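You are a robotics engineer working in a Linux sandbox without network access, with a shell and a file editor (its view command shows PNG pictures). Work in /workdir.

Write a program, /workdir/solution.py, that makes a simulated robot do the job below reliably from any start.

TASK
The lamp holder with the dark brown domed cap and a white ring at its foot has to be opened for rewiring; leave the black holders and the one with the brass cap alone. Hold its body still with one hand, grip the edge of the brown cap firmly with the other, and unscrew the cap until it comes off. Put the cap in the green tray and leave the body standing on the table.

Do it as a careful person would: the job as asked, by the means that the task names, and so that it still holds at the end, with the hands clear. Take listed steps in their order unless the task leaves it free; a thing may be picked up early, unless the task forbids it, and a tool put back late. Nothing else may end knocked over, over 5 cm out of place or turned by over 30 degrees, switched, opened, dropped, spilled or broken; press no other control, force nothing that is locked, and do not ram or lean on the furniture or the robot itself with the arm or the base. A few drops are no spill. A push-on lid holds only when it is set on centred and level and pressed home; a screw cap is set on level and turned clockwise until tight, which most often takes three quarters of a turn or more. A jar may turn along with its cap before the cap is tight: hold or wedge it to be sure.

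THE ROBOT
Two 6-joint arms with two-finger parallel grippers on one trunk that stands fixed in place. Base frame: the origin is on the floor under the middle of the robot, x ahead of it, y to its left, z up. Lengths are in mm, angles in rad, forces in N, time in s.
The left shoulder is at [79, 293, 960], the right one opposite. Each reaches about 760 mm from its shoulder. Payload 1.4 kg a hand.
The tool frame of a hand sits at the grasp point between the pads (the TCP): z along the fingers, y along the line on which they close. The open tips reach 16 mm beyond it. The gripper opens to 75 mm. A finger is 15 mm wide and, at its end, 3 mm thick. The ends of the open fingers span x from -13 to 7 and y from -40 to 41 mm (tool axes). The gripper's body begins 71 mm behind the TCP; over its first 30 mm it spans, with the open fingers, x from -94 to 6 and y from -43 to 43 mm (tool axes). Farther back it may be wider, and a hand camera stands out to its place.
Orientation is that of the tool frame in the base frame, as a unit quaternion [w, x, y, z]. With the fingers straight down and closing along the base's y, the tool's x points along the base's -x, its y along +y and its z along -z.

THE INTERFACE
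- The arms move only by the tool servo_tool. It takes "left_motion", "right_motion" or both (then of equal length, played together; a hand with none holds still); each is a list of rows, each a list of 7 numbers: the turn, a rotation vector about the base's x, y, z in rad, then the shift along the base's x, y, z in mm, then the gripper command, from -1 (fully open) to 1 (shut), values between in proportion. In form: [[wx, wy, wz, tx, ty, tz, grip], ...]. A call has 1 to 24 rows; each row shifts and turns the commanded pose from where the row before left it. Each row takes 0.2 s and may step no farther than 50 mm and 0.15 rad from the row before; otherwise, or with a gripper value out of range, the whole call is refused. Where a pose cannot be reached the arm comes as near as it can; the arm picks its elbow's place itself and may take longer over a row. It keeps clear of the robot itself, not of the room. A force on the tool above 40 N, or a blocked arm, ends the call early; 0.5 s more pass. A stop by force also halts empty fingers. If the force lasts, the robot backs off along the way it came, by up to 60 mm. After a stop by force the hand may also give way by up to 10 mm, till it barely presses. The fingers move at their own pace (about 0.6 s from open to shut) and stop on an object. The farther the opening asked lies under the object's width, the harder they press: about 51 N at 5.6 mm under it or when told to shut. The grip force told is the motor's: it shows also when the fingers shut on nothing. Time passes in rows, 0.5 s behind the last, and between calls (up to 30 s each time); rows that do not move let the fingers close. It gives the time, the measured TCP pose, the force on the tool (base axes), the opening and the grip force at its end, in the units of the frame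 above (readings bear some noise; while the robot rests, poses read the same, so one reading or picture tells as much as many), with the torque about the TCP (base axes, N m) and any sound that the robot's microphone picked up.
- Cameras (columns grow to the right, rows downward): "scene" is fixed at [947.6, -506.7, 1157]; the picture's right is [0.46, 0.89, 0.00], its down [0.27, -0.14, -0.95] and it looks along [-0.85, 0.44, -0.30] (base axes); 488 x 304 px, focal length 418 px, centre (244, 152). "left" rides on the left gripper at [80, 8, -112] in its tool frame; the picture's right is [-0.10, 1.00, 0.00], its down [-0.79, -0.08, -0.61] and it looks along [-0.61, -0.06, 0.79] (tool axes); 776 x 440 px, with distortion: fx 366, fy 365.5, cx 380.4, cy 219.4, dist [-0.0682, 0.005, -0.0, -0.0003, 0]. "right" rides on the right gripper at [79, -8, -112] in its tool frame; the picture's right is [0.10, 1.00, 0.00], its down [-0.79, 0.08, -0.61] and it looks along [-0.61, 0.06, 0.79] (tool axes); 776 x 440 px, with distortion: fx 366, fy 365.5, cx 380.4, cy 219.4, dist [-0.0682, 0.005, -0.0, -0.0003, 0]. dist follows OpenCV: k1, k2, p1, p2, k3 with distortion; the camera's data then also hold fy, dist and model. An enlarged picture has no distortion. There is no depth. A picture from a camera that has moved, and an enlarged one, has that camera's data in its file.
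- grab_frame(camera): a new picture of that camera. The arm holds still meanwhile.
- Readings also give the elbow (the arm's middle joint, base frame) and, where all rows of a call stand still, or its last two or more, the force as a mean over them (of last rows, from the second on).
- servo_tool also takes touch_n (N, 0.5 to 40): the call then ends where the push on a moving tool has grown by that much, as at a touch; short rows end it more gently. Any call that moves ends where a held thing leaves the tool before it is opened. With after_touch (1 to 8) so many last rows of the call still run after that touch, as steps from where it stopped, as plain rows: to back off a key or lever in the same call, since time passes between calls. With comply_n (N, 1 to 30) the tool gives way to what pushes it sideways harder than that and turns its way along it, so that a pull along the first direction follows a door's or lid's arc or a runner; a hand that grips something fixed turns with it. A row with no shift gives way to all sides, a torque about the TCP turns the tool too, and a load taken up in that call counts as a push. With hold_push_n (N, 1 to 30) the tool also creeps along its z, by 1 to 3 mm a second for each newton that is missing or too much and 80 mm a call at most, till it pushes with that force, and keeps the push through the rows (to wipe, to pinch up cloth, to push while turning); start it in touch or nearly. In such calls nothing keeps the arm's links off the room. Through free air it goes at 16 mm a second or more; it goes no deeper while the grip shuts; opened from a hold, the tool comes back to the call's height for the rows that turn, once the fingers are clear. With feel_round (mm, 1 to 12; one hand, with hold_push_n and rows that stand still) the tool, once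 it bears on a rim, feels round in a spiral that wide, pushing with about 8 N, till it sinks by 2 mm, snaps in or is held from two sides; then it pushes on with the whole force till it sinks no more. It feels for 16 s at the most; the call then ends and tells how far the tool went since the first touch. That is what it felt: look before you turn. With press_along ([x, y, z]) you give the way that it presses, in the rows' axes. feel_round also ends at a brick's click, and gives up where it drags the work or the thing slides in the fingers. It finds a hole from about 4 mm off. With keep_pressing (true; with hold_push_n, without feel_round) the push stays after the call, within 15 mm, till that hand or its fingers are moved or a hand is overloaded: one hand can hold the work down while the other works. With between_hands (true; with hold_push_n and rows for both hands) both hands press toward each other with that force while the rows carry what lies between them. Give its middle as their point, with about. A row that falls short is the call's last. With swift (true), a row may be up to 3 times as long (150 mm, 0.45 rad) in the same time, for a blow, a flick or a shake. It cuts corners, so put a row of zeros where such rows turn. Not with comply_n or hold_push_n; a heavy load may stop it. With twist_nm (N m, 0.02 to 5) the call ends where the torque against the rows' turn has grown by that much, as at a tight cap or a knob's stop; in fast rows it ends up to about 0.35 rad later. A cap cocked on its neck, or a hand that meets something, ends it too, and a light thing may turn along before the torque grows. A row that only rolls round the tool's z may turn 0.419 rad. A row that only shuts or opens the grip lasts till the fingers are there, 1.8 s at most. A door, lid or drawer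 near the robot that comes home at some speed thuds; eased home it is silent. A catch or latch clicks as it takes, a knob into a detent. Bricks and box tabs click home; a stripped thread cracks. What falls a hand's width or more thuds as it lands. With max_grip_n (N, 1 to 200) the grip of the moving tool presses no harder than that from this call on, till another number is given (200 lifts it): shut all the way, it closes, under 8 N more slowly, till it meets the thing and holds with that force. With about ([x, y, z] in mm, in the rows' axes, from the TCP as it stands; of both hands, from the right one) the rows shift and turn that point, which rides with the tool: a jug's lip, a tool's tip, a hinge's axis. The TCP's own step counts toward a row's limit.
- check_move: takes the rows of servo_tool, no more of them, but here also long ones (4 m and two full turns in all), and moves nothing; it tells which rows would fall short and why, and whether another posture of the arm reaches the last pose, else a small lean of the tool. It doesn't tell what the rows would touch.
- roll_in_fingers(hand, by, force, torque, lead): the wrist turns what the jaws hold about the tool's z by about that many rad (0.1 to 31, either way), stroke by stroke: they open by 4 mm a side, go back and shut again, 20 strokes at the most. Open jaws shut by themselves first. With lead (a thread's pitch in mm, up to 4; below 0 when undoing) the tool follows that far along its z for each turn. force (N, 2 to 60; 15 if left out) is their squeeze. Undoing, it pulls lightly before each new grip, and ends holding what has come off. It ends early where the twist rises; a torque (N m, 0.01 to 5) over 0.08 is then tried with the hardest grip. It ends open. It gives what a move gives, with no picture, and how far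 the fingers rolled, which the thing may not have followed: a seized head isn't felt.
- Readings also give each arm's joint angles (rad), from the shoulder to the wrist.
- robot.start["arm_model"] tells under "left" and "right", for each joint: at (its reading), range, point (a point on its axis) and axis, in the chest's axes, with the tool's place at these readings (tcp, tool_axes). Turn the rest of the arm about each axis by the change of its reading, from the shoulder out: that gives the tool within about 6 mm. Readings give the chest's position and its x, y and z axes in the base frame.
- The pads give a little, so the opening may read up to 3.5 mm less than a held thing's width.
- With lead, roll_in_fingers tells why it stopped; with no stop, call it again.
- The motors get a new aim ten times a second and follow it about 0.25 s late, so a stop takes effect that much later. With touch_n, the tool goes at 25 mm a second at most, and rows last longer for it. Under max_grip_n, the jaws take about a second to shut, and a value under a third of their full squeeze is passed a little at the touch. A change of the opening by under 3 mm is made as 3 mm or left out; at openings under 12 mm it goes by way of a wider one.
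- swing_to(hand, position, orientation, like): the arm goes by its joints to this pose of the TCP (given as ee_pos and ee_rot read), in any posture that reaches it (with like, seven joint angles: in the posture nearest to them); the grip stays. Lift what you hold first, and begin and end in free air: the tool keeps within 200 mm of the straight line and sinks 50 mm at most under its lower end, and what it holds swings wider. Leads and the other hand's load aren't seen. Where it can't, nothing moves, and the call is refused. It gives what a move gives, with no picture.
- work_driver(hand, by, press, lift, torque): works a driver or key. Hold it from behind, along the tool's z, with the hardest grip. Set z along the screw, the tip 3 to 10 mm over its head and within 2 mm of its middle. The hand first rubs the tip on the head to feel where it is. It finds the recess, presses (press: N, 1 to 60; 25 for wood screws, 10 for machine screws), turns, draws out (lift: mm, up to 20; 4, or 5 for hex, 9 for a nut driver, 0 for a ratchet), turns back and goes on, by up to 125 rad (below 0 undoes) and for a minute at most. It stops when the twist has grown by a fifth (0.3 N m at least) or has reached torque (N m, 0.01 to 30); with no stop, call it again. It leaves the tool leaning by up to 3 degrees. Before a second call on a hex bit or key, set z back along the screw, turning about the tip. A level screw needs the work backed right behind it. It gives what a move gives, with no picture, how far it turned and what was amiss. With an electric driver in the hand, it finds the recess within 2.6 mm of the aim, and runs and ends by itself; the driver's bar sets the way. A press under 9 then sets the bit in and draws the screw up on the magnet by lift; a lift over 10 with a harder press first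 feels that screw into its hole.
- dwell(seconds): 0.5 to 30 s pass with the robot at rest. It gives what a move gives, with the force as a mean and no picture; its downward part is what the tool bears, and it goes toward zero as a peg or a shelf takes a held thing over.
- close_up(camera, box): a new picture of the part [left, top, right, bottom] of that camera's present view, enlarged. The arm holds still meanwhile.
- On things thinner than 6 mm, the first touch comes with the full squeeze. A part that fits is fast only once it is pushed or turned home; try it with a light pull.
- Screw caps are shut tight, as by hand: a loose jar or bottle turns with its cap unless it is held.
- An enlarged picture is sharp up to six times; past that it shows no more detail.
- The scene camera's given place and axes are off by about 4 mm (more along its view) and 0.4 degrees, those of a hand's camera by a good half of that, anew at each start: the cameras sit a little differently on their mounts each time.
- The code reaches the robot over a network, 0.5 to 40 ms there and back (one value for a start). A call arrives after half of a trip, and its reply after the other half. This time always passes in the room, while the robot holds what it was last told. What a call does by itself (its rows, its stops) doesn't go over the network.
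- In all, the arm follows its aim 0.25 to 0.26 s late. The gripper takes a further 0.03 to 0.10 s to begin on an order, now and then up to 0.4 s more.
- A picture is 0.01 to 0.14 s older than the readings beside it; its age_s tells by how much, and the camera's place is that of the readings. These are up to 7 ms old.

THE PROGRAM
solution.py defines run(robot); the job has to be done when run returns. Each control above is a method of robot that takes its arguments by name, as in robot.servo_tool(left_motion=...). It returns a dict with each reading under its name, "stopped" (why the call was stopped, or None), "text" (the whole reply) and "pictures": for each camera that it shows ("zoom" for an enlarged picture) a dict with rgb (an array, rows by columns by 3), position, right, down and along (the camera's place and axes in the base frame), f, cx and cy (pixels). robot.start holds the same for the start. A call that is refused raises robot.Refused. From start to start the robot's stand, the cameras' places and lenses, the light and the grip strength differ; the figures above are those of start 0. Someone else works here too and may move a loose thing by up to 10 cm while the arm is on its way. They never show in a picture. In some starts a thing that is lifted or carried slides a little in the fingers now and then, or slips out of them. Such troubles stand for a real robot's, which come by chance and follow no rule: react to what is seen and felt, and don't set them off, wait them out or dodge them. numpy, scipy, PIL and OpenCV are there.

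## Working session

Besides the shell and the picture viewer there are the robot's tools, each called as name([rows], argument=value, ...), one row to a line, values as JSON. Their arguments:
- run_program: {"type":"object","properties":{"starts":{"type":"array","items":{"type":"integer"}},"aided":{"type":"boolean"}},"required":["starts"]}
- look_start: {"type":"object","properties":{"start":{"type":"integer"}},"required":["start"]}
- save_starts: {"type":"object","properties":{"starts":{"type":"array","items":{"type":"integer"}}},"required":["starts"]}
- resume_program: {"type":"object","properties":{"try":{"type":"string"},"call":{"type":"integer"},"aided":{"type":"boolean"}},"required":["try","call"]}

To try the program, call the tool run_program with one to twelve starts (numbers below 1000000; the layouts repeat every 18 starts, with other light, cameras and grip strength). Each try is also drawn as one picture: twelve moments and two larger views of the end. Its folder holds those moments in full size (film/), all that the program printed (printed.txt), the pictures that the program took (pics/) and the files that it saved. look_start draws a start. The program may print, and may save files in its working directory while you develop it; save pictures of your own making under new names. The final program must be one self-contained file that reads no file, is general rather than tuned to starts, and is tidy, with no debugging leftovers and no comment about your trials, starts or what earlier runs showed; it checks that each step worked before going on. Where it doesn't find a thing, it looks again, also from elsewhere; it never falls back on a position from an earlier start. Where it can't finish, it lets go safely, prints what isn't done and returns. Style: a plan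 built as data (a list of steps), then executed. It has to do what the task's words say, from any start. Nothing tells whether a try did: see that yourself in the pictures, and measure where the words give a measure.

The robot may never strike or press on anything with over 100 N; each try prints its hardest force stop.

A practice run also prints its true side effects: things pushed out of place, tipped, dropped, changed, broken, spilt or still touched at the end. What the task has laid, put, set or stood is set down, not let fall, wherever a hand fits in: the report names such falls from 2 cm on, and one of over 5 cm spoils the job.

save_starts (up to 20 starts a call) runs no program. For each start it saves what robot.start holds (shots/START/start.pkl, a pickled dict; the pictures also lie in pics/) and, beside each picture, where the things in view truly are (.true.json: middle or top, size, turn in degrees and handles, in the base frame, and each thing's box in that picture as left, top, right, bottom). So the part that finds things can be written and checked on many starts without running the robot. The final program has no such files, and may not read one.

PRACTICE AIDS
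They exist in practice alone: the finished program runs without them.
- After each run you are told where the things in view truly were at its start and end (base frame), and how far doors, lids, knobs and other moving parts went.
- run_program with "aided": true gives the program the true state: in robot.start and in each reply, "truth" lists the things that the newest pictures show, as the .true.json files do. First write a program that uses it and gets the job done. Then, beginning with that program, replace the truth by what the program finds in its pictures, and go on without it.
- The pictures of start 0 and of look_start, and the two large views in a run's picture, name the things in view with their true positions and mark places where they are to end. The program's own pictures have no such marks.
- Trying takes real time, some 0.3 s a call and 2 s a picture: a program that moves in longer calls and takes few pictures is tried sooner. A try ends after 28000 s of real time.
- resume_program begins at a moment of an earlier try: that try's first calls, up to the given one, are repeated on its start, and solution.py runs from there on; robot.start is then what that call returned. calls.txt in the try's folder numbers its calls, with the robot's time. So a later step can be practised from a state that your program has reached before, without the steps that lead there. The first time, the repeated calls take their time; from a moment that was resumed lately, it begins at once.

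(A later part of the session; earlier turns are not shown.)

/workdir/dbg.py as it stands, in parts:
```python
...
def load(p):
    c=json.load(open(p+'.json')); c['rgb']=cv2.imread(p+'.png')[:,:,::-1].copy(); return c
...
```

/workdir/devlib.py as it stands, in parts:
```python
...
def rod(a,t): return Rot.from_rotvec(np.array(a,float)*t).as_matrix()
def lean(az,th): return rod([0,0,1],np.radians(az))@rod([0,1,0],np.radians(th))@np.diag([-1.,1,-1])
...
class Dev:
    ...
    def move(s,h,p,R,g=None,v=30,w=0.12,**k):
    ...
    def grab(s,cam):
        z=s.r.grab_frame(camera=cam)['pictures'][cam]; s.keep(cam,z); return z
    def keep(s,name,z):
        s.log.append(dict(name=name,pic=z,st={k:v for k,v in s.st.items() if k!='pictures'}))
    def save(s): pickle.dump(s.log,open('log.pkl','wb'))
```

View /workdir/pics/a.png

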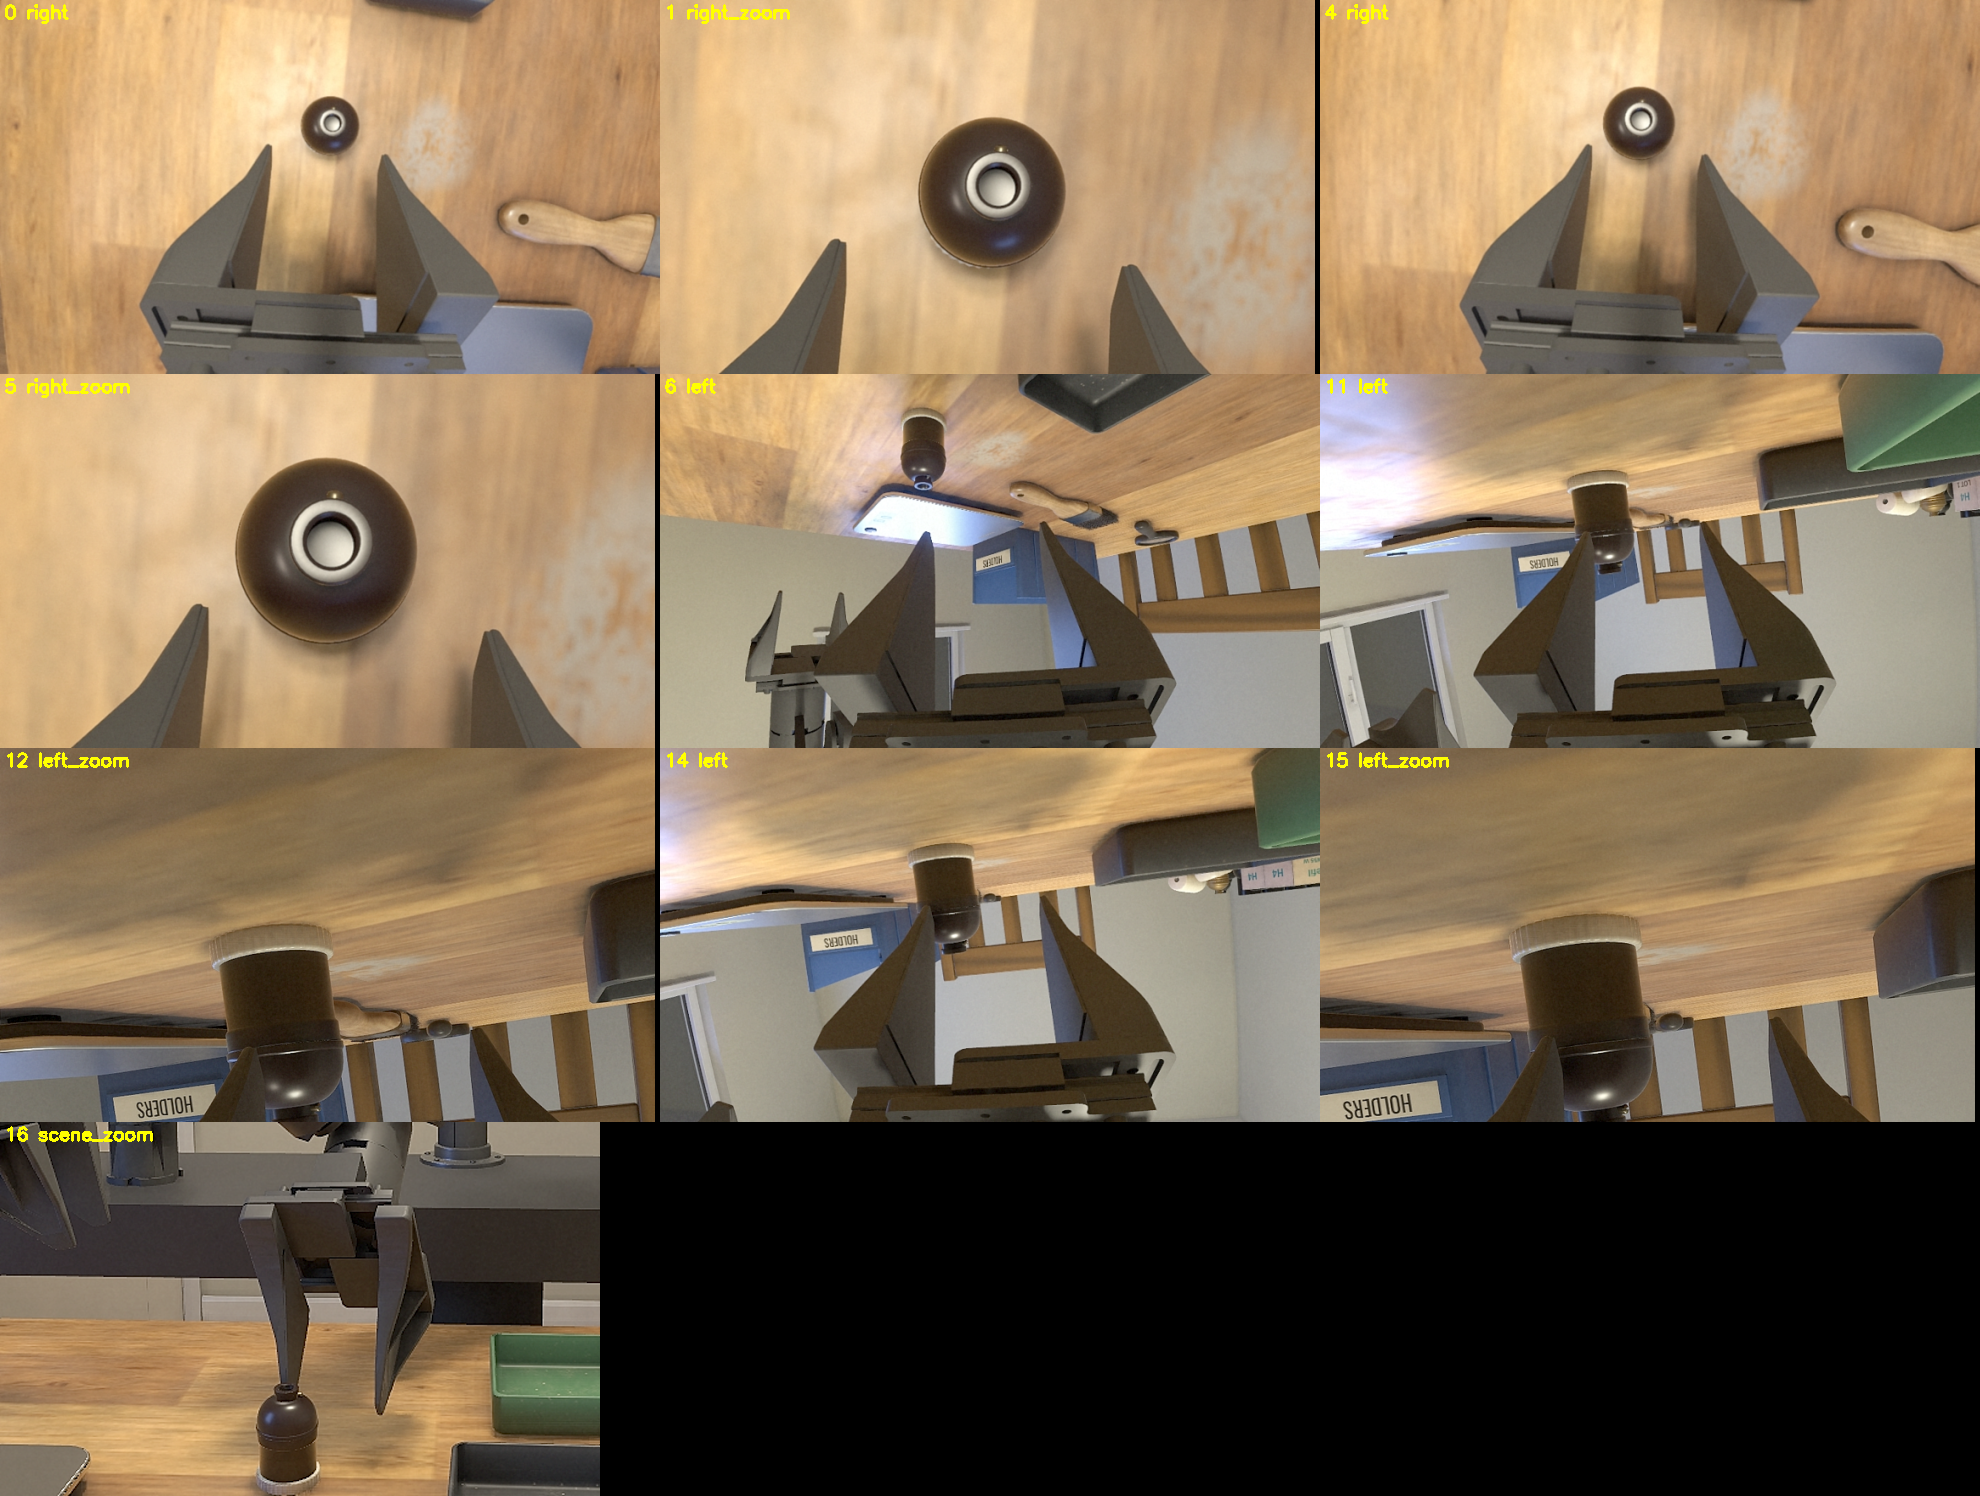

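```bash
cd /workdir && time python geo.py; cat runs/006_start1/calls.txt | head -20; python - <<'E'
import pickle
S=pickle.load(open('/workdir/shots/1/start.pkl','rb'))
print(S.keys()); print(S['text'] if 'text' in S else '')
print({k:(v if k!='rgb' else v.shape) for k,v in S['pictures']['left'].items()})
print({k:(v if k!='rgb' else v.shape) for k,v in S['pictures']['scene'].items()})
print(S['arm_model']['left'])
E
```

```text
hold 30 [-9.1  0.  20.4] corner z 10.0
      rel   -90   -75   -60   -45   -30   -15     0    15    30    45    60    75    90
   0 z 34  0/ 0  0/ 0  0/ 0  0/ 0  0/ 0  0/ 0  2/ 0  0/ 0  0/ 0  0/ 0  0/ 0  0/ 0  0/ 0
  20 z 31  0/ 0  0/ 0  0/ 0  0/ 0  0/ 0  0/ 0  5/ 0  0/ 0  0/ 0  0/ 0  0/ 0  0/ 0  0/ 0
  30 z 30  0/ 0  0/ 0  0/ 3  0/ 3  0/ 3  0/ 3  5/ 3  0/ 3  0/ 1  0/ 0  0/ 1  0/ 0  0/ 0
  40 z 22  0/ 0  0/ 1  0/ 7  0/ 6  0/ 6  1/ 5  6/ 5  1/ 5  0/ 4  0/ 4  0/ 3  0/ 1  0/ 0
  45 z 13  0/ 0  0/ 1  0/13  0/15  0/13  1/13  6/13  1/ 9  0/ 6  0/ 5  0/ 5  0/ 1  0/ 0
  50 z  4  0/ 0  0/ 6  0/17  0/27  0/25  1/24  7/24  1/20  0/17  0/15  0/16  0/ 6  0/ 0
 -45 z 30  0/ 0  0/ 0  0/ 0  0/ 0  0/ 0  1/ 0  6/ 0  1/ 0  0/ 0  0/ 0  0/ 0  0/ 0  0/ 0
 -55 z 30  0/ 0  0/ 1  0/ 2  0/ 1  0/ 0  2/ 0  7/ 0  2/ 0  0/ 0  0/ 0  0/ 0  0/ 0  0/ 0
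 -62 z 16  0/ 0  0/ 1  0/ 5  0/11  0/11  2/ 8  8/ 7  2/ 8  0/ 5  0/ 3  0/ 3  0/ 1  0/ 0
hold 38 [-10.4   0.   23.8] corner z 15.5
      rel   -90   -75   -60   -45   -30   -15     0    15    30    45    60    75    90
   0 z 34  0/ 3  0/ 3  0/ 0  0/ 1  0/ 0  0/ 0  3/ 1  0/ 0  0/ 0  0/ 1  0/ 0  0/ 0  0/ 0
  20 z 31  0/ 0  0/ 1  0/ 1  0/ 0  0/ 0  0/ 0  5/ 0  0/ 0  0/ 0  0/ 0  0/ 0  0/ 1  0/ 0
  30 z 30  0/ 0  0/ 3  0/ 1  0/ 0  0/ 0  1/ 0  6/ 0  1/ 0  0/ 0  0/ 0  0/ 1  0/ 1  0/ 0
  40 z 22  0/ 0  0/ 7  0/15  0/19  0/21  1/22  6/23  1/18  0/12  0/ 7  0/ 3  0/ 0  0/ 0
  45 z 13  0/ 0  0/ 8  0/18  0/29  0/33  2/34  7/35  2/30  0/25  0/20  0/15  0/ 8  0/ 0
  50 z  4  0/ 0  0/10  0/22  0/33  0/40  2/40  7/40  2/40  0/37  0/32  0/22  0/10  0/ 0
 -45 z 30  0/ 0  0/ 0  0/ 0  0/ 0  0/ 1  2/ 1  7/ 0  2/ 1  0/ 0  0/ 0  0/ 0  0/ 0  0/ 0
 -55 z 30  0/ 0  0/ 7  0/10  0/14  0/16  2/18  7/15  2/11  0/ 8  0/ 3  0/ 1  0/ 0  0/ 0
 -62 z 16  0/ 0  0/ 8  0/11  0/16  0/22  2/27  7/23  2/19  0/15  0/13  0/11  0/ 8  0/ 0
hold 42 [-10.9   0.   30.7] corner z 23.5
      rel   -90   -75   -60   -45   -30   -15     0    15    30    45    60    75    90
   0 z 34  0/ 2  0/ 5  0/ 5  0/ 1  0/ 0  0/ 0  0/ 0  0/ 0  0/ 1  0/ 3  0/ 5  0/ 5  0/ 2
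  20 z 31  0/ 0  0/ 5  0/ 5  0/ 0  0/ 0  0/ 0  1/ 0  0/ 0  0/ 0  0/ 0  0/ 2  0/ 5  0/ 0
  30 z 30  0/ 0  0/ 5  0/11  0/10  0/ 8  0/ 8  2/ 8  0/ 4  0/ 1  0/ 1  0/ 0  0/ 0  0/ 0
  40 z 22  0/ 0  0/ 6  0/15  0/24  0/31  0/33  3/34  0/28  0/23  0/17  0/11  0/ 5  0/ 0
  45 z 13  0/ 0  0/ 7  0/18  0/28  0/36  0/40  3/40  0/40  0/35  0/28  0/18  0/ 7  0/ 0
  50 z  4  0/ 1  0/11  0/22  0/32  0/40  0/40  3/40  0/40  0/40  0/32  0/22  0/11  0/ 1
 -45 z 30  0/ 0  0/ 1  0/ 3  0/ 6  0/ 9  0/11  3/11  0/ 8  0/ 3  0/ 0  0/ 0  0/ 0  0/ 0
 -55 z 30  0/ 0  0/ 6  0/ 9  0/13  0/18  0/24  3/26  0/22  0/18  0/13  0/ 8  0/ 4  0/ 0
 -62 z 16  0/ 0  0/ 7  0/10  0/15  0/20  0/26  3/32  0/26  0/20  0/15  0/10  0/ 7  0/ 0
1 0.9 s servo_tool
2 4.1 s servo_tool
3 5.6 s servo_tool
4 5.6 s grab_frame
5 5.6 s close_up
6 6.3 s servo_tool
7 6.3 s grab_frame
8 6.3 s close_up
9 7.1 s servo_tool
10 7.1 s grab_frame
11 7.1 s close_up
12 8.0 s servo_tool
13 9.5 s servo_tool
14 12.0 s servo_tool
15 12.0 s grab_frame
16 12.1 s close_up
17 13.4 s servo_tool
18 13.4 s grab_frame
19 13.4 s close_up
20 13.4 s close_up
dict_keys(['stopped', 'text', 'time', 'left_ee_pos', 'left_ee_rot', 'left_ft_force', 'left_moment', 'left_opening', 'left_gripper_force', 'left_joint angles', 'left_elbow', 'right_ee_pos', 'right_ee_rot', 'right_ft_force', 'right_moment', 'right_opening', 'right_gripper_force', 'right_joint angles', 'right_elbow', 'chest position', 'chest axes', 'pictures', 'arm_model'])
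time: 0.0
left_ee_pos: [317.4, 107.4, 958.0]
left_ee_rot: [0.006, 0.002, 1.0, -0.003]
left_ft_force: [0.3, 0.1, 1.1]
left_moment: [-0.02, -0.01, -0.04]
left_opening: 75.0
left_gripper_force: 0.0
left_joint angles: [0.571, 0.318, 0.0, 1.539, 1.271, 1.573, 0.565]
left_elbow: [146.1, 244.9, 1211.1]
right_ee_pos: [308.4, -124.1, 996.0]
right_ee_rot: [-0.001, -0.001, 1.0, 0.004]
right_ft_force: [0.0, -0.7, -0.3]
right_moment: [0.03, -0.01, -0.02]
right_opening: 75.0
right_gripper_force: 0.2
right_joint angles: [0.538, 0.265, 0.0, 1.459, 1.414, 1.562, 0.534]
right_elbow: [137.1, -253.9, 1215.0]
chest position: [-0.1, 0.2, 959.9]
chest axes: [[1.0, -0.0004, 0.0], [0.0004, 1.0, 0.0], [0.0, 0.0, 1.0]]
{'position': array([ 236.7,  115.9, 1069.7]), 'right': array([ 0.1028,  0.9947, -0.0061]), 'down': array([ 0.7799, -0.0768,  0.6212]), 'along': array([ 0.6175, -0.0686, -0.7836]), 'f': 366.0, 'cx': 380.4, 'cy': 219.4, 'fy': 365.5, 'dist': array([-0.0682,  0.005 , -0.    , -0.0003,  0.    ]), 'model': 'radial', 'age_s': 0.102, 'rgb': (440, 776, 3)}
{'position': array([ 938.6,   11.4, 1047.4]), 'right': array([-0.0229,  0.9997,  0.    ]), 'down': array([ 0.1797,  0.0041, -0.9837]), 'along': array([-0.9835, -0.0225, -0.1797]), 'f': 417.6, 'cx': 244.0, 'cy': 152.0, 'age_s': 0.119, 'rgb': (304, 488, 3)}
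{'at': [0.57002, 0.31817, 0.0, 1.54025, 1.27008, 1.57272, 0.56618], 'range': [[-2.58309, 3.01942], [-1.53589, 2.05949], [0.0, 0.0], [0.03491, 3.05433], [-1.53589, 1.53589], [0.03491, 3.10669], [-2.05949, 2.05949]], 'point': [[60.0, 300.0, -40.9], [76.8, 289.2, 0.0], [76.8, 289.2, 0.0], [146.4, 244.6, 250.8], [358.5, 108.7, 238.8], [392.6, 86.9, 165.3], [359.7, 108.0, 129.5]], 'axis': [[0.0, 0.0, -1.0], [0.5396, 0.8419, 0.0], [0.0, 0.0, 0.0], [0.5396, 0.8419, 0.0], [0.5396, 0.8419, 0.0], [0.8419, -0.5396, 0.0132], [-0.0121, 0.0055, 0.9999]], 'slides': [False, False, False, False, False, False, False], 'tcp': [317.3, 107.4, -2.0], 'tool_axes': [[-0.9999, 0.0038, -0.0121], [0.0038, 1.0, -0.0055], [0.0121, -0.0055, -0.9999]]}
real	0m38.033s
user	0m37.775s
sys	0m0.219s
```

```bash
cd /workdir && cat > exp1.py <<'E'
def run(robot):
    d=Dev(robot); M=[]
    def mv(h,p,R,**k):
        r=d.move(h,p,R,**k); M.append((h,d.cmd[h],{k:v for k,v in r.items() if k!='pictures'}))
    mv('left',[300,250,980],lean(0,0))
    d.grab('left')
    for g in (-1,-0.2):
        mv('left',[300,250,980],lean(0,0),g=g); mv('left',[300,250,980],lean(0,0),g=g)
        d.keep('left_zoom',robot.close_up(camera='left',box=[230,110,560,297])['pictures']['zoom'])
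    mv('right',[300,-200,980],lean(0,-10)); d.grab('right')
    mv('right',[390,-300,980],rod([0,1,0],-0.2)@lean(-85,20)); d.grab('right')
    mv('right',[390,-130,980],rod([0,1,0],-0.2)@lean(-85,20)); d.grab('right')
    for g in (-1,-0.2):
        mv('right',[390,-130,980],rod([0,1,0],-0.2)@lean(-85,20),g=g); mv('right',[390,-130,980],rod([0,1,0],-0.2)@lean(-85,20),g=g)
        d.keep('right_zoom',robot.close_up(camera='right',box=[200,110,530,297])['pictures']['zoom'])
    mv('right',[330,-380,950],lean(-70,20))
    W=np.array([370,-170,880.])
    mv('left',W+[0,60,30],lean(-70,-50))
    for a in (-70,-95,-80,-65,-50,-65,-80,-95,-50,-95):
        mv('left',W,lean(a,-60))
    for o in ([0,0,-10],[0,0,-13],[0,0,-16],[0,0,-6],[0,-10,-6],[0,-13,-6],[0,0,-6],[10,0,-6],[13,0,-6],[0,0,-6]):
        mv('left',W+o,lean(-95,-60),v=5)
    d.save(); pickle.dump((robot.start['arm_model'],robot.start['chest position'],M),open('moves.pkl','wb'))
E
cat devlib.py exp1.py > solution.py
```

```text
(no output)
```

run_program(starts=[0,1,2,5,9,15])

```text
start 0: the program ran to its end; ended at 42 s after 42 calls; force stops 0; side effects: none; picture: runs/007_start0/film.png
truly, at the start (base frame, mm): brown lamp holder middle [470.0, -40.0, 780.0], turned 180.0 degrees; sorting tray middle [370.0, 140.0, 774.0], turned 180.0 degrees; sorting tray middle [528.0, 110.0, 774.0], turned 179.0 degrees; brown lamp holder cap middle [470.0, -40.0, 805.0], turned 180.0 degrees; kitchen scale tare button middle [502.0, -295.0, 779.0], slid to -0.0 (shut 0.0, open 2.0); screwdriver middle [495.0, 449.0, 768.0], turned 0.0 degrees; lot two bulb carton flap middle [735.0, 304.0, 783.0], turned to 0.0 degrees (shut 0.0, open 170.0); kitchen scale middle [588.0, -240.0, 769.0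], turned -90.0 degrees
truly, at the end (base frame, mm): brown lamp holder middle [470.0, -40.0, 780.0], turned 180.0 degrees; brown lamp holder cap middle [470.0, -40.0, 805.0], turned 180.0 degrees; kitchen scale tare button middle [502.0, -295.0, 779.0], slid to -0.0 (shut 0.0, open 2.0); kitchen scale middle [588.0, -240.0, 769.0], turned -90.0 degrees; sorting tray middle [370.0, 140.0, 774.0], turned 180.0 degrees; sorting tray middle [528.0, 110.0, 774.0], turned 179.0 degrees; dusting brush middle [720.0, -100.0, 768.0], turned -6.0 degrees
truly, parts that move: kitchen scale tare button slides from 0 (shut) to 2 (open) mm: -0 at the start, -0 to -0 on the way, -0 at the end; lot two bulb carton flap turns from 0 (shut) to 170 (open) degrees: 0 at the start, 0 to 0 on the way, 0 at the end
.1 q [1.016, 0.609, 0.0, 1.803, -0.298, 1.696, 0.072]
left t 27.4 at [ 367.3 -169.1  872.4] err [-2.7  0.9 -7.6] rot err [0.4 0.4 0.3] F [-1.5, 1.9, -1.2] open 45.1 q [0.953, 0.607, 0.0, 1.81, -0.304, 1.417, -0.087]
left t 28.6 at [ 368.9 -171.7  884.7] err [-1.1 -1.7  4.7] rot err [-0.7 -0.1 -0. ] F [-0.3, 1.4, 0.7] open 45.1 q [0.883, 0.625, 0.0, 1.726, -0.208, 1.129, -0.269]
left t 29.7 at [ 368.4 -171.3  884.8] err [-1.6 -1.3  4.8] rot err [-0.4 -0.2  0.2] F [-7.4, 6.2, 0.1] open 45.1 q [0.831, 0.693, 0.0, 1.571, 0.002, 0.88, -0.494]
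left t 31.6 at [ 370.2 -168.2  873.4] err [ 0.2  1.8 -6.6] rot err [ 1.   0.4 -0.3] F [1.8, -2.7, -3.5] open 45.1 q [1.016, 0.607, 0.0, 1.801, -0.293, 1.693, 0.068]
left t 33.5 at [ 368.8 -170.1  883.9] err [-1.2 -0.1  3.9] rot err [-0.4 -0.3  0.5] F [-5.4, 5.2, 0.5] open 45.1 q [0.829, 0.691, 0.0, 1.58, -0.007, 0.881, -0.49]
left t 34.5 at [ 369.3 -170.7  876.4] err [-0.7 -0.7  6.4] rot err [-0.3 -0.   0.4] F [0.0, -0.1, 2.2] open 45.1 q [0.831, 0.709, 0.0, 1.581, -0.021, 0.883, -0.49]
left t 35.2 at [ 369.7 -171.2  873.6] err [-0.3 -1.2  6.6] rot err [-0.2 -0.1  0.4] F [-1.7, -0.4, 2.5] open 45.1 q [0.829, 0.716, 0.0, 1.581, -0.028, 0.883, -0.49]
left t 35.9 at [ 369.4 -171.1  870.9] err [-0.6 -1.1  6.9] rot err [-0.2 -0.1  0.4] F [-0.3, -0.6, 2.3] open 45.1 q [0.829, 0.719, 0.0, 1.587, -0.04, 0.883, -0.49]
left t 36.8 at [ 368.6 -170.   870.5] err [-1.4  0.  -3.5] rot err [0.1 0.2 0.4] F [-0.1, 0.0, -0.9] open 45.1 q [0.829, 0.717, 0.0, 1.587, -0.028, 0.883, -0.49]
left t 37.8 at [ 372.1 -178.2  879.3] err [2.1 1.8 5.3] rot err [-0.9 -0.5  0.2] F [-5.2, 5.6, 0.7] open 45.1 q [0.834, 0.726, 0.0, 1.545, -0.017, 0.883, -0.489]
left t 38.5 at [ 371.  -180.5  877.1] err [1.  2.5 3.1] rot err [-0.6 -0.3 -0. ] F [-3.4, 4.7, -0.5] open 45.1 q [0.84, 0.735, 0.0, 1.536, -0.012, 0.885, -0.487]
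left t 39.6 at [ 367.4 -171.7  866.3] err [-2.6 -1.7 -7.7] rot err [0.7 0.7 0.3] F [3.3, -4.2, -1.4] open 45.1 q [0.834, 0.733, 0.0, 1.569, -0.012, 0.885, -0.49]
left t 40.5 at [ 379.2 -171.2  875.8] err [-0.8 -1.2  1.8] rot err [-0.3 -0.3  0.5] F [-3.7, 3.2, 0.6] open 45.1 q [0.815, 0.733, 0.0, 1.536, 0.007, 0.874, -0.506]
left t 41.2 at [ 381.7 -171.4  877.9] err [-1.3 -1.4  3.9] rot err [-0.3 -0.3  0.3] F [-4.8, 4.2, 0.4] open 45.1 q [0.812, 0.737, 0.0, 1.52, 0.019, 0.871, -0.508]
left t 42.4 at [ 370.8 -167.7  866.5] err [ 0.8  2.3 -7.5] rot err [0.7 0.8 0.1] F [6.9, -6.0, -2.1] open 45.1 q [0.822, 0.731, 0.0, 1.567, 0.0, 0.873, -0.501]

start 1: the program ran to its end; ended at 41 s after 42 calls; force stops 0; side effects: none; picture: runs/007_start1/film.png
truly, at the start (base frame, mm): brown lamp holder middle [420.0, -90.0, 780.0], turned 180.0 degrees; sorting tray middle [320.0, 90.0, 774.0], turned 180.0 degrees; brown lamp holder cap middle [420.0, -90.0, 805.0], turned 180.0 degrees; sorting tray middle [478.0, 60.0, 774.0], turned 179.0 degrees; kitchen scale tare button middle [452.0, -345.0, 779.0], slid to -0.0 (shut 0.0, open 2.0); kitchen scale middle [538.0, -290.0, 769.0], turned -90.0 degrees; screwdriver middle [445.0, 399.0, 768.0], turned 0.0 degrees; dusting brush middle [670.0, -150.0, 768.0], turned -6.0 degrees; bulb carton middle [686.0, 295.0, 785.0], turned 178.0 degrees
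truly, at the end (base frame, mm): brown lamp holder middle [420.0, -90.0, 780.0], turned 180.0 degrees; brown lamp holder cap middle [420.0, -90.0, 805.0], turned 180.0 degrees; kitchen scale tare button middle [452.0, -345.0, 779.0], slid to -0.0 (shut 0.0, open 2.0); kitchen scale middle [538.0, -290.0, 769.0], turned -90.0 degrees; sorting tray middle [478.0, 60.0, 774.0], turned 179.0 degrees; sorting tray middle [320.0, 90.0, 774.0], turned 180.0 degrees; dusting brush middle [670.0, -150.0, 768.0], turned -6.0 degrees
truly, parts that move: kitchen scale tare button slides from 0 (shut) to 2 (open) mm: -0 at the start, -0 to -0 on the way, -0 at the end; lot two bulb carton flap turns from 0 (shut) to 170 (open) degrees: 0 at the start, 0 to 0 on the way, 0 at the end
q [1.018, 0.611, 0.0, 1.799, -0.295, 1.696, 0.072]
left t 26.1 at [ 368.  -168.1  871.6] err [-2.   1.9 -8.4] rot err [0.7 0.7 0.6] F [-1.8, 1.5, -1.5] open 45.0 q [0.951, 0.609, 0.0, 1.806, -0.298, 1.421, -0.084]
left t 27.2 at [ 369.5 -170.7  885.3] err [-0.5 -0.7  5.3] rot err [-0.8 -0.4  0.4] F [-6.1, 6.4, 1.9] open 45.0 q [0.883, 0.621, 0.0, 1.733, -0.215, 1.134, -0.269]
left t 28.4 at [ 369.1 -170.5  883.8] err [-0.9 -0.5  3.8] rot err [-0.2 -0.2  0.4] F [-7.4, 5.5, -0.1] open 45.0 q [0.831, 0.693, 0.0, 1.573, 0.003, 0.887, -0.492]
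left t 30.3 at [ 370.6 -168.4  872.3] err [ 0.6  1.6 -7.7] rot err [ 0.9  0.6 -0.2] F [4.3, -6.5, -2.6] open 45.0 q [1.016, 0.611, 0.0, 1.798, -0.291, 1.689, 0.07]
left t 32.2 at [ 369.6 -171.2  884.3] err [-0.4 -1.2  4.3] rot err [-0.4 -0.2  0.3] F [-2.1, 1.9, 1.8] open 45.0 q [0.831, 0.695, 0.0, 1.571, 0.0, 0.883, -0.492]
left t 33.1 at [ 370.2 -171.5  877. ] err [ 0.2 -1.5  7. ] rot err [-0.2 -0.1  0.4] F [-3.6, 2.5, 1.9] open 45.0 q [0.829, 0.71, 0.0, 1.573, -0.014, 0.883, -0.49]
left t 33.8 at [ 370.4 -171.7  873. ] err [ 0.4 -1.7  6. ] rot err [-0.1 -0.   0.4] F [-0.6, 1.1, 2.5] open 45.0 q [0.829, 0.719, 0.0, 1.573, -0.021, 0.883, -0.49]
left t 34.5 at [ 370.8 -171.6  871.5] err [ 0.8 -1.6  7.5] rot err [-0.2 -0.1  0.4] F [0.6, -0.5, 2.1] open 45.0 q [0.829, 0.723, 0.0, 1.576, -0.028, 0.883, -0.492]
left t 35.4 at [ 369.6 -170.5  870.8] err [-0.4 -0.5 -3.2] rot err [0.2 0.2 0.5] F [-0.7, -0.4, -1.0] open 45.0 q [0.829, 0.721, 0.0, 1.574, -0.017, 0.883, -0.492]
left t 36.3 at [ 371.7 -179.6  880.6] err [1.7 0.4 6.6] rot err [-0.7 -0.6  0. ] F [-5.1, 6.8, 0.6] open 45.0 q [0.838, 0.728, 0.0, 1.536, -0.007, 0.885, -0.49]
left t 37.0 at [ 370.4 -181.9  878.4] err [0.4 1.1 4.4] rot err [-0.5 -0.3 -0.1] F [-3.6, 3.3, 0.0] open 45.0 q [0.843, 0.737, 0.0, 1.525, -0.003, 0.885, -0.487]
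left t 38.2 at [ 369.1 -171.2  866.4] err [-0.9 -1.2 -7.6] rot err [0.8 0.8 0.4] F [3.3, -5.0, -0.7] open 45.0 q [0.831, 0.735, 0.0, 1.562, -0.003, 0.885, -0.492]
left t 39.1 at [ 379.5 -170.8  875.4] err [-0.5 -0.8  1.4] rot err [-0.1 -0.1  0.5] F [-3.2, 2.2, 1.1] open 45.0 q [0.815, 0.735, 0.0, 1.531, 0.012, 0.874, -0.504]
left t 39.8 at [ 383.  -171.   877.7] err [ 0.  -1.   3.7] rot err [-0.3 -0.3  0.5] F [-4.8, 3.8, 0.0] open 45.0 q [0.81, 0.738, 0.0, 1.518, 0.021, 0.871, -0.508]
left t 40.9 at [ 371.2 -168.2  865.5] err [ 1.2  1.8 -8.5] rot err [0.9 0.9 0. ] F [4.0, -3.3, -1.2] open 45.0 q [0.822, 0.737, 0.0, 1.56, 0.003, 0.873, -0.503]

start 2: the program ran to its end; ended at 43 s after 42 calls; force stops 0; side effects: none; picture: runs/007_start2/film.png
truly, at the start (base frame, mm): brown lamp holder middle [520.0, -90.0, 780.0], turned 180.0 degrees; sorting tray middle [420.0, 90.0, 774.0], turned 180.0 degrees; sorting tray middle [578.0, 60.0, 774.0], turned 179.0 degrees; brown lamp holder cap middle [520.0, -90.0, 805.0], turned 180.0 degrees; kitchen scale tare button middle [552.0, -345.0, 779.0], slid to -0.0 (shut 0.0, open 2.0); screwdriver middle [545.0, 399.0, 768.0], turned 0.0 degrees
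truly, at the end (base frame, mm): brown lamp holder middle [520.0, -90.0, 780.0], turned 180.0 degrees; brown lamp holder cap middle [520.0, -90.0, 805.0], turned 180.0 degrees; kitchen scale tare button middle [552.0, -345.0, 779.0], slid to -0.0 (shut 0.0, open 2.0); sorting tray middle [420.0, 90.0, 774.0], turned 180.0 degrees; kitchen scale middle [638.0, -290.0, 769.0], turned -90.0 degrees; sorting tray middle [578.0, 60.0, 774.0], turned 179.0 degrees; dusting brush middle [770.0, -150.0, 768.0], turned -6.0 degrees
truly, parts that move: kitchen scale tare button slides from 0 (shut) to 2 (open) mm: -0 at the start, -0 to -0 on the way, -0 at the end
45.1 q [1.014, 0.611, 0.0, 1.801, -0.297, 1.689, 0.07]
left t 27.5 at [ 368.5 -168.2  871.9] err [-1.5  1.8 -8.1] rot err [0.8 0.7 0.4] F [-0.9, 1.4, -1.8] open 45.1 q [0.949, 0.609, 0.0, 1.803, -0.293, 1.415, -0.089]
left t 28.6 at [ 369.8 -170.   884.9] err [-0.2  0.   4.9] rot err [-0.6 -0.2  0. ] F [-4.3, 6.0, -0.5] open 45.1 q [0.88, 0.621, 0.0, 1.73, -0.206, 1.129, -0.272]
left t 29.8 at [ 369.  -171.4  883.7] err [-1.  -1.4  3.7] rot err [-0.3 -0.2  0.3] F [-6.2, 4.7, 0.1] open 45.1 q [0.831, 0.696, 0.0, 1.567, 0.005, 0.883, -0.494]
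left t 31.9 at [ 370.5 -167.8  871.5] err [ 0.5  2.2 -8.5] rot err [0.8 0.3 0.1] F [2.7, -2.4, -0.7] open 45.1 q [1.018, 0.611, 0.0, 1.805, -0.302, 1.698, 0.07]
left t 33.8 at [ 368.9 -170.2  884.4] err [-1.1 -0.2  4.4] rot err [-0.5 -0.1  0.3] F [-6.3, 5.4, 0.0] open 45.1 q [0.829, 0.691, 0.0, 1.578, -0.005, 0.881, -0.49]
left t 34.7 at [ 369.9 -170.4  876.3] err [-0.1 -0.4  6.3] rot err [-0.2  0.1  0.5] F [-3.7, 1.7, 2.0] open 45.1 q [0.827, 0.709, 0.0, 1.578, -0.019, 0.881, -0.49]
left t 35.4 at [ 370.6 -171.1  873.7] err [ 0.6 -1.1  6.7] rot err [-0.3  0.   0.5] F [0.3, -2.4, 2.9] open 45.1 q [0.827, 0.716, 0.0, 1.58, -0.028, 0.881, -0.49]
left t 36.1 at [ 369.9 -170.7  870.9] err [-0.1 -0.7  6.9] rot err [-0.4 -0.1  0.5] F [0.3, -0.6, 1.3] open 45.1 q [0.829, 0.719, 0.0, 1.588, -0.04, 0.881, -0.49]
left t 37.0 at [ 368.4 -168.8  869.4] err [-1.6  1.2 -4.6] rot err [0.3 0.6 0.5] F [-3.1, 0.8, -1.4] open 45.1 q [0.827, 0.717, 0.0, 1.587, -0.023, 0.881, -0.49]
left t 38.0 at [ 372.  -177.4  879.8] err [2.  2.6 5.8] rot err [-0.8 -0.4  0.1] F [-5.3, 5.4, 1.4] open 45.1 q [0.834, 0.723, 0.0, 1.548, -0.016, 0.881, -0.489]
left t 38.7 at [ 371.1 -181.   878.5] err [1.1 2.  4.5] rot err [-0.7 -0.2  0. ] F [-1.1, 2.2, 0.5] open 45.1 q [0.84, 0.735, 0.0, 1.532, -0.01, 0.883, -0.485]
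left t 39.8 at [ 368.  -170.6  865.8] err [-2.  -0.6 -8.2] rot err [0.7 1.  0.3] F [2.8, -3.8, -0.5] open 45.1 q [0.831, 0.733, 0.0, 1.569, -0.012, 0.881, -0.489]
left t 40.7 at [ 378.9 -170.5  874.4] err [-1.1 -0.5  0.4] rot err [-0.2  0.1  0.5] F [-4.2, 2.7, -1.0] open 45.1 q [0.815, 0.735, 0.0, 1.541, 0.002, 0.873, -0.501]
left t 41.4 at [ 382.2 -170.5  878. ] err [-0.8 -0.5  4. ] rot err [-0.4 -0.1  0.5] F [-4.6, 3.5, -0.4] open 45.1 q [0.81, 0.735, 0.0, 1.525, 0.014, 0.867, -0.506]
left t 42.5 at [ 371.6 -166.7  865.7] err [ 1.6  3.3 -8.3] rot err [0.5 0.9 0.2] F [5.1, -2.6, -1.1] open 45.1 q [0.819, 0.733, 0.0, 1.569, -0.005, 0.871, -0.501]

start 5: the program ran to its end; ended at 43 s after 42 calls; force stops 0; side effects: none; picture: runs/007_start5/film.png
truly, at the start (base frame, mm): brown lamp holder middle [520.0, -90.0, 780.0], turned 180.0 degrees; sorting tray middle [420.0, 90.0, 774.0], turned 180.0 degrees; sorting tray middle [578.0, 60.0, 774.0], turned 179.0 degrees; brown lamp holder cap middle [520.0, -90.0, 805.0], turned 180.0 degrees; kitchen scale tare button middle [552.0, -345.0, 779.0], slid to -0.0 (shut 0.0, open 2.0); screwdriver middle [545.0, 399.0, 768.0], turned 0.0 degrees; kitchen scale middle [638.0, -290.0, 769.0], turned -90.0 degrees
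truly, at the end (base frame, mm): brown lamp holder middle [520.0, -90.0, 780.0], turned 180.0 degrees; brown lamp holder cap middle [520.0, -90.0, 805.0], turned 180.0 degrees; kitchen scale tare button middle [552.0, -345.0, 779.0], slid to -0.0 (shut 0.0, open 2.0); sorting tray middle [420.0, 90.0, 774.0], turned 180.0 degrees; kitchen scale middle [638.0, -290.0, 769.0], turned -90.0 degrees; sorting tray middle [578.0, 60.0, 774.0], turned 179.0 degrees; dusting brush middle [770.0, -150.0, 768.0], turned -6.0 degrees
truly, parts that move: kitchen scale tare button slides from 0 (shut) to 2 (open) mm: -0 at the start, -0 to -0 on the way, -0 at the end
19, 0.609, 0.0, 1.803, -0.302, 1.693, 0.07]
left t 28.0 at [ 368.7 -168.5  871.3] err [-1.3  1.5 -8.7] rot err [0.8 0.9 0.4] F [-0.3, -1.3, -0.2] open 45.1 q [0.948, 0.613, 0.0, 1.799, -0.291, 1.414, -0.087]
left t 29.4 at [ 368.9 -171.2  885.6] err [-1.1 -1.2  5.6] rot err [-0.5 -0.4  0.4] F [-5.5, 5.3, -1.1] open 45.1 q [0.885, 0.62, 0.0, 1.73, -0.206, 1.14, -0.269]
left t 30.5 at [ 368.8 -170.2  883.9] err [-1.2 -0.2  3.9] rot err [-0.1 -0.2  0.4] F [-8.4, 7.0, 0.4] open 45.1 q [0.831, 0.693, 0.0, 1.573, 0.005, 0.885, -0.494]
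left t 32.4 at [ 369.3 -168.3  872.1] err [-0.7  1.7 -7.9] rot err [ 0.7  0.4 -0.1] F [1.3, -2.4, -2.5] open 45.1 q [1.018, 0.609, 0.0, 1.806, -0.302, 1.696, 0.072]
left t 34.3 at [ 368.3 -169.6  882.9] err [-1.7  0.4  2.9] rot err [-0.1 -0.5  0.1] F [-6.6, 6.4, 0.3] open 45.1 q [0.831, 0.691, 0.0, 1.581, -0.002, 0.885, -0.497]
left t 35.2 at [ 370.  -171.   875.7] err [ 0.  -1.   5.7] rot err [-0.2 -0.5  0.2] F [-0.8, -1.4, 1.8] open 45.1 q [0.831, 0.71, 0.0, 1.58, -0.023, 0.885, -0.497]
left t 36.0 at [ 370.1 -171.5  873. ] err [ 0.1 -1.5  6. ] rot err [-0.3 -0.6  0.3] F [-0.1, -0.7, 2.0] open 45.1 q [0.831, 0.717, 0.0, 1.58, -0.03, 0.885, -0.497]
left t 36.7 at [ 370.6 -171.5  870.3] err [ 0.6 -1.5  6.3] rot err [-0.2 -0.5  0.3] F [-0.3, -0.5, 2.0] open 45.1 q [0.831, 0.723, 0.0, 1.58, -0.033, 0.885, -0.497]
left t 37.6 at [ 368.9 -169.3  869. ] err [-1.1  0.7 -5. ] rot err [0.5 0.2 0.3] F [1.7, -1.8, -2.0] open 45.1 q [0.829, 0.721, 0.0, 1.58, -0.016, 0.885, -0.497]
left t 38.5 at [ 371.3 -178.5  878.2] err [1.3 1.5 4.2] rot err [-0.4 -0.5 -0. ] F [-6.4, 7.0, 0.7] open 45.1 q [0.838, 0.728, 0.0, 1.541, -0.007, 0.887, -0.494]
left t 39.2 at [ 369.  -180.2  877.5] err [-1.   2.8  3.5] rot err [-0.4 -0.3 -0.2] F [-3.2, 3.8, 0.7] open 45.1 q [0.841, 0.731, 0.0, 1.536, -0.005, 0.887, -0.49]
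left t 40.4 at [ 369.4 -170.6  868.3] err [-0.6 -0.6 -5.7] rot err [0.6 0.7 0.4] F [2.5, -3.9, -1.3] open 45.1 q [0.831, 0.73, 0.0, 1.564, -0.005, 0.885, -0.494]
left t 41.3 at [ 378.9 -169.9  875.5] err [-1.1  0.1  1.5] rot err [ 0.  -0.1  0.4] F [-4.4, 3.0, 0.5] open 45.1 q [0.815, 0.731, 0.0, 1.536, 0.016, 0.874, -0.506]
left t 42.0 at [ 382.2 -170.2  877.1] err [-0.8 -0.2  3.1] rot err [-0.1 -0.2  0.4] F [-3.9, 3.4, 1.6] open 45.1 q [0.81, 0.737, 0.0, 1.522, 0.023, 0.871, -0.511]
left t 43.1 at [ 370.4 -170.3  867.8] err [ 0.4 -0.3 -6.2] rot err [ 0.4  0.5 -0.2] F [4.3, -3.3, -0.9] open 45.1 q [0.826, 0.735, 0.0, 1.56, -0.002, 0.873, -0.504]

start 9: the program ran to its end; ended at 42 s after 42 calls; force stops 0; side effects: none; picture: runs/007_start9/film.png
truly, at the start (base frame, mm): brown lamp holder middle [470.0, -40.0, 780.0], turned 180.0 degrees; sorting tray middle [370.0, 140.0, 774.0], turned 180.0 degrees; brown lamp holder cap middle [470.0, -40.0, 805.0], turned 180.0 degrees; sorting tray middle [528.0, 110.0, 774.0], turned 179.0 degrees; kitchen scale tare button middle [502.0, -295.0, 779.0], slid to -0.0 (shut 0.0, open 2.0); kitchen scale middle [588.0, -240.0, 769.0], turned -90.0 degrees; screwdriver middle [495.0, 449.0, 768.0], turned 0.0 degrees
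truly, at the end (base frame, mm): brown lamp holder middle [470.0, -40.0, 780.0], turned 180.0 degrees; brown lamp holder cap middle [470.0, -40.0, 805.0], turned 180.0 degrees; kitchen scale tare button middle [502.0, -295.0, 779.0], slid to -0.0 (shut 0.0, open 2.0); kitchen scale middle [588.0, -240.0, 769.0], turned -90.0 degrees; sorting tray middle [370.0, 140.0, 774.0], turned 180.0 degrees; sorting tray middle [528.0, 110.0, 774.0], turned 179.0 degrees; dusting brush middle [720.0, -100.0, 768.0], turned -6.0 degrees
truly, parts that move: kitchen scale tare button slides from 0 (shut) to 2 (open) mm: -0 at the start, -0 to -0 on the way, -0 at the end
.1 q [1.018, 0.611, 0.0, 1.801, -0.293, 1.691, 0.068]
left t 27.2 at [ 367.7 -168.4  871.6] err [-2.3  1.6 -8.4] rot err [0.7 0.6 0.4] F [2.3, -2.1, -4.9] open 45.1 q [0.951, 0.609, 0.0, 1.806, -0.3, 1.419, -0.087]
left t 28.4 at [ 369.2 -170.1  883.8] err [-0.8 -0.1  3.8] rot err [-0.3  0.   0.5] F [-5.5, 7.2, 0.9] open 45.1 q [0.883, 0.623, 0.0, 1.728, -0.202, 1.136, -0.267]
left t 29.5 at [ 369.1 -169.3  884. ] err [-0.9  0.7  4. ] rot err [-0.1 -0.2  0.5] F [-5.3, 4.9, -0.4] open 45.1 q [0.829, 0.691, 0.0, 1.576, 0.003, 0.885, -0.494]
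left t 31.4 at [ 370.3 -168.4  871.5] err [ 0.3  1.6 -8.5] rot err [ 0.9  0.6 -0.5] F [2.0, -1.3, 0.2] open 45.1 q [1.014, 0.611, 0.0, 1.801, -0.295, 1.684, 0.068]
left t 33.4 at [ 369.3 -170.2  883.2] err [-0.7 -0.2  3.2] rot err [-0.1 -0.2  0.5] F [-8.7, 5.9, 0.8] open 45.1 q [0.829, 0.693, 0.0, 1.574, 0.002, 0.887, -0.492]
left t 34.3 at [ 370.6 -171.3  875.8] err [ 0.6 -1.3  5.8] rot err [-0.   0.   0.3] F [-4.3, 2.7, 2.3] open 45.1 q [0.829, 0.714, 0.0, 1.569, -0.009, 0.885, -0.492]
left t 35.0 at [ 370.6 -171.7  873.6] err [ 0.6 -1.7  6.6] rot err [-0.1 -0.   0.4] F [2.2, -2.3, 0.6] open 45.1 q [0.829, 0.719, 0.0, 1.569, -0.017, 0.885, -0.492]
left t 35.8 at [ 370.1 -171.9  871.5] err [ 0.1 -1.9  7.5] rot err [-0.1 -0.1  0.5] F [0.3, -1.1, 1.7] open 45.1 q [0.831, 0.723, 0.0, 1.576, -0.026, 0.885, -0.492]
left t 36.7 at [ 368.7 -169.3  869.5] err [-1.3  0.7 -4.5] rot err [0.7 0.6 0.4] F [-2.3, 2.7, -1.3] open 45.1 q [0.829, 0.723, 0.0, 1.574, -0.007, 0.885, -0.492]
left t 37.6 at [ 372.7 -178.8  879.5] err [2.7 1.2 5.5] rot err [-0.6 -0.4  0.2] F [-3.1, 5.4, 0.8] open 45.1 q [0.836, 0.731, 0.0, 1.531, -0.002, 0.885, -0.492]
left t 38.3 at [ 371.1 -182.1  876.7] err [1.1 0.9 2.7] rot err [-0.3 -0.1 -0.1] F [-4.0, 4.7, 0.7] open 45.1 q [0.841, 0.744, 0.0, 1.518, 0.003, 0.885, -0.49]
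left t 39.4 at [ 368.8 -170.9  864.4] err [-1.2 -0.9 -9.6] rot err [1.2 1.1 0.4] F [3.3, -3.8, -2.0] open 45.1 q [0.831, 0.74, 0.0, 1.557, 0.003, 0.883, -0.492]
left t 40.3 at [ 379.3 -169.4  871.9] err [-0.7  0.6 -2.1] rot err [0.5 0.3 0.4] F [-2.8, 1.4, -0.3] open 45.1 q [0.813, 0.74, 0.0, 1.531, 0.019, 0.873, -0.506]
left t 41.1 at [ 382.8 -169.9  875.7] err [-0.2  0.1  1.7] rot err [0.  0.  0.5] F [-3.6, 2.0, 0.5] open 45.1 q [0.808, 0.742, 0.0, 1.517, 0.03, 0.871, -0.511]
left t 42.2 at [ 370.5 -168.1  865.2] err [ 0.5  1.9 -8.8] rot err [ 0.9  0.9 -0.1] F [4.7, -4.7, -0.3] open 45.1 q [0.824, 0.737, 0.0, 1.562, 0.005, 0.873, -0.504]

start 15: the program ran to its end; ended at 41 s after 42 calls; force stops 0; side effects: none; picture: runs/007_start15/film.png
truly, at the start (base frame, mm): brown lamp holder middle [520.0, -90.0, 780.0], turned 180.0 degrees; sorting tray middle [420.0, 90.0, 774.0], turned 180.0 degrees; brown lamp holder cap middle [520.0, -90.0, 805.0], turned 180.0 degrees; sorting tray middle [578.0, 60.0, 774.0], turned 179.0 degrees; kitchen scale tare button middle [552.0, -345.0, 779.0], slid to -0.0 (shut 0.0, open 2.0); screwdriver middle [545.0, 399.0, 768.0], turned 0.0 degrees; kitchen scale middle [638.0, -290.0, 769.0], turned -90.0 degrees
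truly, at the end (base frame, mm): brown lamp holder middle [520.0, -90.0, 780.0], turned 180.0 degrees; brown lamp holder cap middle [520.0, -90.0, 805.0], turned 180.0 degrees; kitchen scale tare button middle [552.0, -345.0, 779.0], slid to -0.0 (shut 0.0, open 2.0); sorting tray middle [420.0, 90.0, 774.0], turned 180.0 degrees; kitchen scale middle [638.0, -290.0, 769.0], turned -90.0 degrees; sorting tray middle [578.0, 60.0, 774.0], turned 179.0 degrees
truly, parts that move: kitchen scale tare button slides from 0 (shut) to 2 (open) mm: -0 at the start, -0 to -0 on the way, -0 at the end
en 44.9 q [1.012, 0.609, 0.0, 1.799, -0.293, 1.688, 0.073]
left t 26.1 at [ 368.9 -169.8  872.8] err [-1.1  0.2 -7.2] rot err [0.6 0.1 0.3] F [-0.3, 0.2, -2.9] open 44.9 q [0.951, 0.611, 0.0, 1.801, -0.3, 1.417, -0.093]
left t 27.2 at [ 369.  -171.8  886.4] err [-1.  -1.8  6.4] rot err [-0.6 -0.4  0. ] F [-4.1, 3.8, 0.0] open 44.9 q [0.883, 0.621, 0.0, 1.724, -0.202, 1.131, -0.272]
left t 28.3 at [ 368.4 -171.3  884.3] err [-1.6 -1.3  4.3] rot err [-0.3 -0.4  0. ] F [-6.0, 5.8, -0.1] open 44.9 q [0.833, 0.693, 0.0, 1.573, 0.0, 0.885, -0.497]
left t 30.2 at [ 370.2 -168.   872.2] err [ 0.2  2.  -7.8] rot err [ 1.   0.5 -0.2] F [0.7, -0.1, -1.4] open 44.9 q [1.016, 0.609, 0.0, 1.801, -0.291, 1.695, 0.07]
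left t 32.1 at [ 369.2 -170.4  884.2] err [-0.8 -0.4  4.2] rot err [-0.3 -0.4  0.2] F [-7.5, 5.5, 0.8] open 44.9 q [0.831, 0.693, 0.0, 1.571, 0.005, 0.883, -0.497]
left t 33.0 at [ 369.1 -171.   873.8] err [-0.9 -1.   3.8] rot err [0.2 0.  0.2] F [-2.1, 1.7, 1.2] open 44.9 q [0.831, 0.716, 0.0, 1.573, -0.007, 0.885, -0.497]
left t 33.7 at [ 370.  -172.1  873.1] err [ 0.  -2.1  6.1] rot err [-0.  -0.2  0.3] F [-1.1, 0.6, 1.0] open 44.9 q [0.831, 0.719, 0.0, 1.573, -0.019, 0.885, -0.497]
left t 34.5 at [ 370.6 -172.4  871.4] err [ 0.6 -2.4  7.4] rot err [-0.2 -0.4  0.3] F [-0.5, 0.1, 3.3] open 44.9 q [0.831, 0.723, 0.0, 1.576, -0.03, 0.885, -0.497]
left t 35.4 at [ 368.9 -170.1  870.3] err [-1.1 -0.1 -3.7] rot err [0.4 0.2 0.2] F [2.1, -2.1, -0.4] open 44.9 q [0.831, 0.721, 0.0, 1.574, -0.012, 0.883, -0.497]
left t 36.3 at [ 371.8 -179.1  880.5] err [1.8 0.9 6.5] rot err [-0.6 -0.5  0.1] F [-3.7, 5.6, -0.9] open 44.9 q [0.838, 0.726, 0.0, 1.536, -0.002, 0.885, -0.492]
left t 37.0 at [ 371.4 -181.4  879.3] err [1.4 1.6 5.3] rot err [-0.5 -0.5 -0.1] F [-3.4, 3.6, 0.6] open 44.9 q [0.84, 0.735, 0.0, 1.524, 0.0, 0.885, -0.49]
left t 38.1 at [ 368.  -171.5  866.5] err [-2.  -1.5 -7.5] rot err [0.8 0.7 0.2] F [3.1, -4.0, -1.9] open 44.9 q [0.833, 0.735, 0.0, 1.562, 0.0, 0.883, -0.496]
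left t 39.0 at [ 378.9 -171.4  875.3] err [-1.1 -1.4  1.3] rot err [ 0.  -0.1  0.2] F [-4.5, 4.0, 0.3] open 44.9 q [0.817, 0.737, 0.0, 1.529, 0.017, 0.874, -0.508]
left t 39.7 at [ 381.5 -172.5  878.3] err [-1.5 -2.5  4.3] rot err [-0.1 -0.3  0.2] F [-6.5, 5.4, 0.2] open 44.9 q [0.815, 0.738, 0.0, 1.513, 0.026, 0.874, -0.511]
left t 40.8 at [ 370.9 -167.9  865.4] err [ 0.9  2.1 -8.6] rot err [0.9 0.8 0.1] F [4.0, -2.9, -1.4] open 44.9 q [0.822, 0.735, 0.0, 1.562, 0.003, 0.874, -0.504]
```

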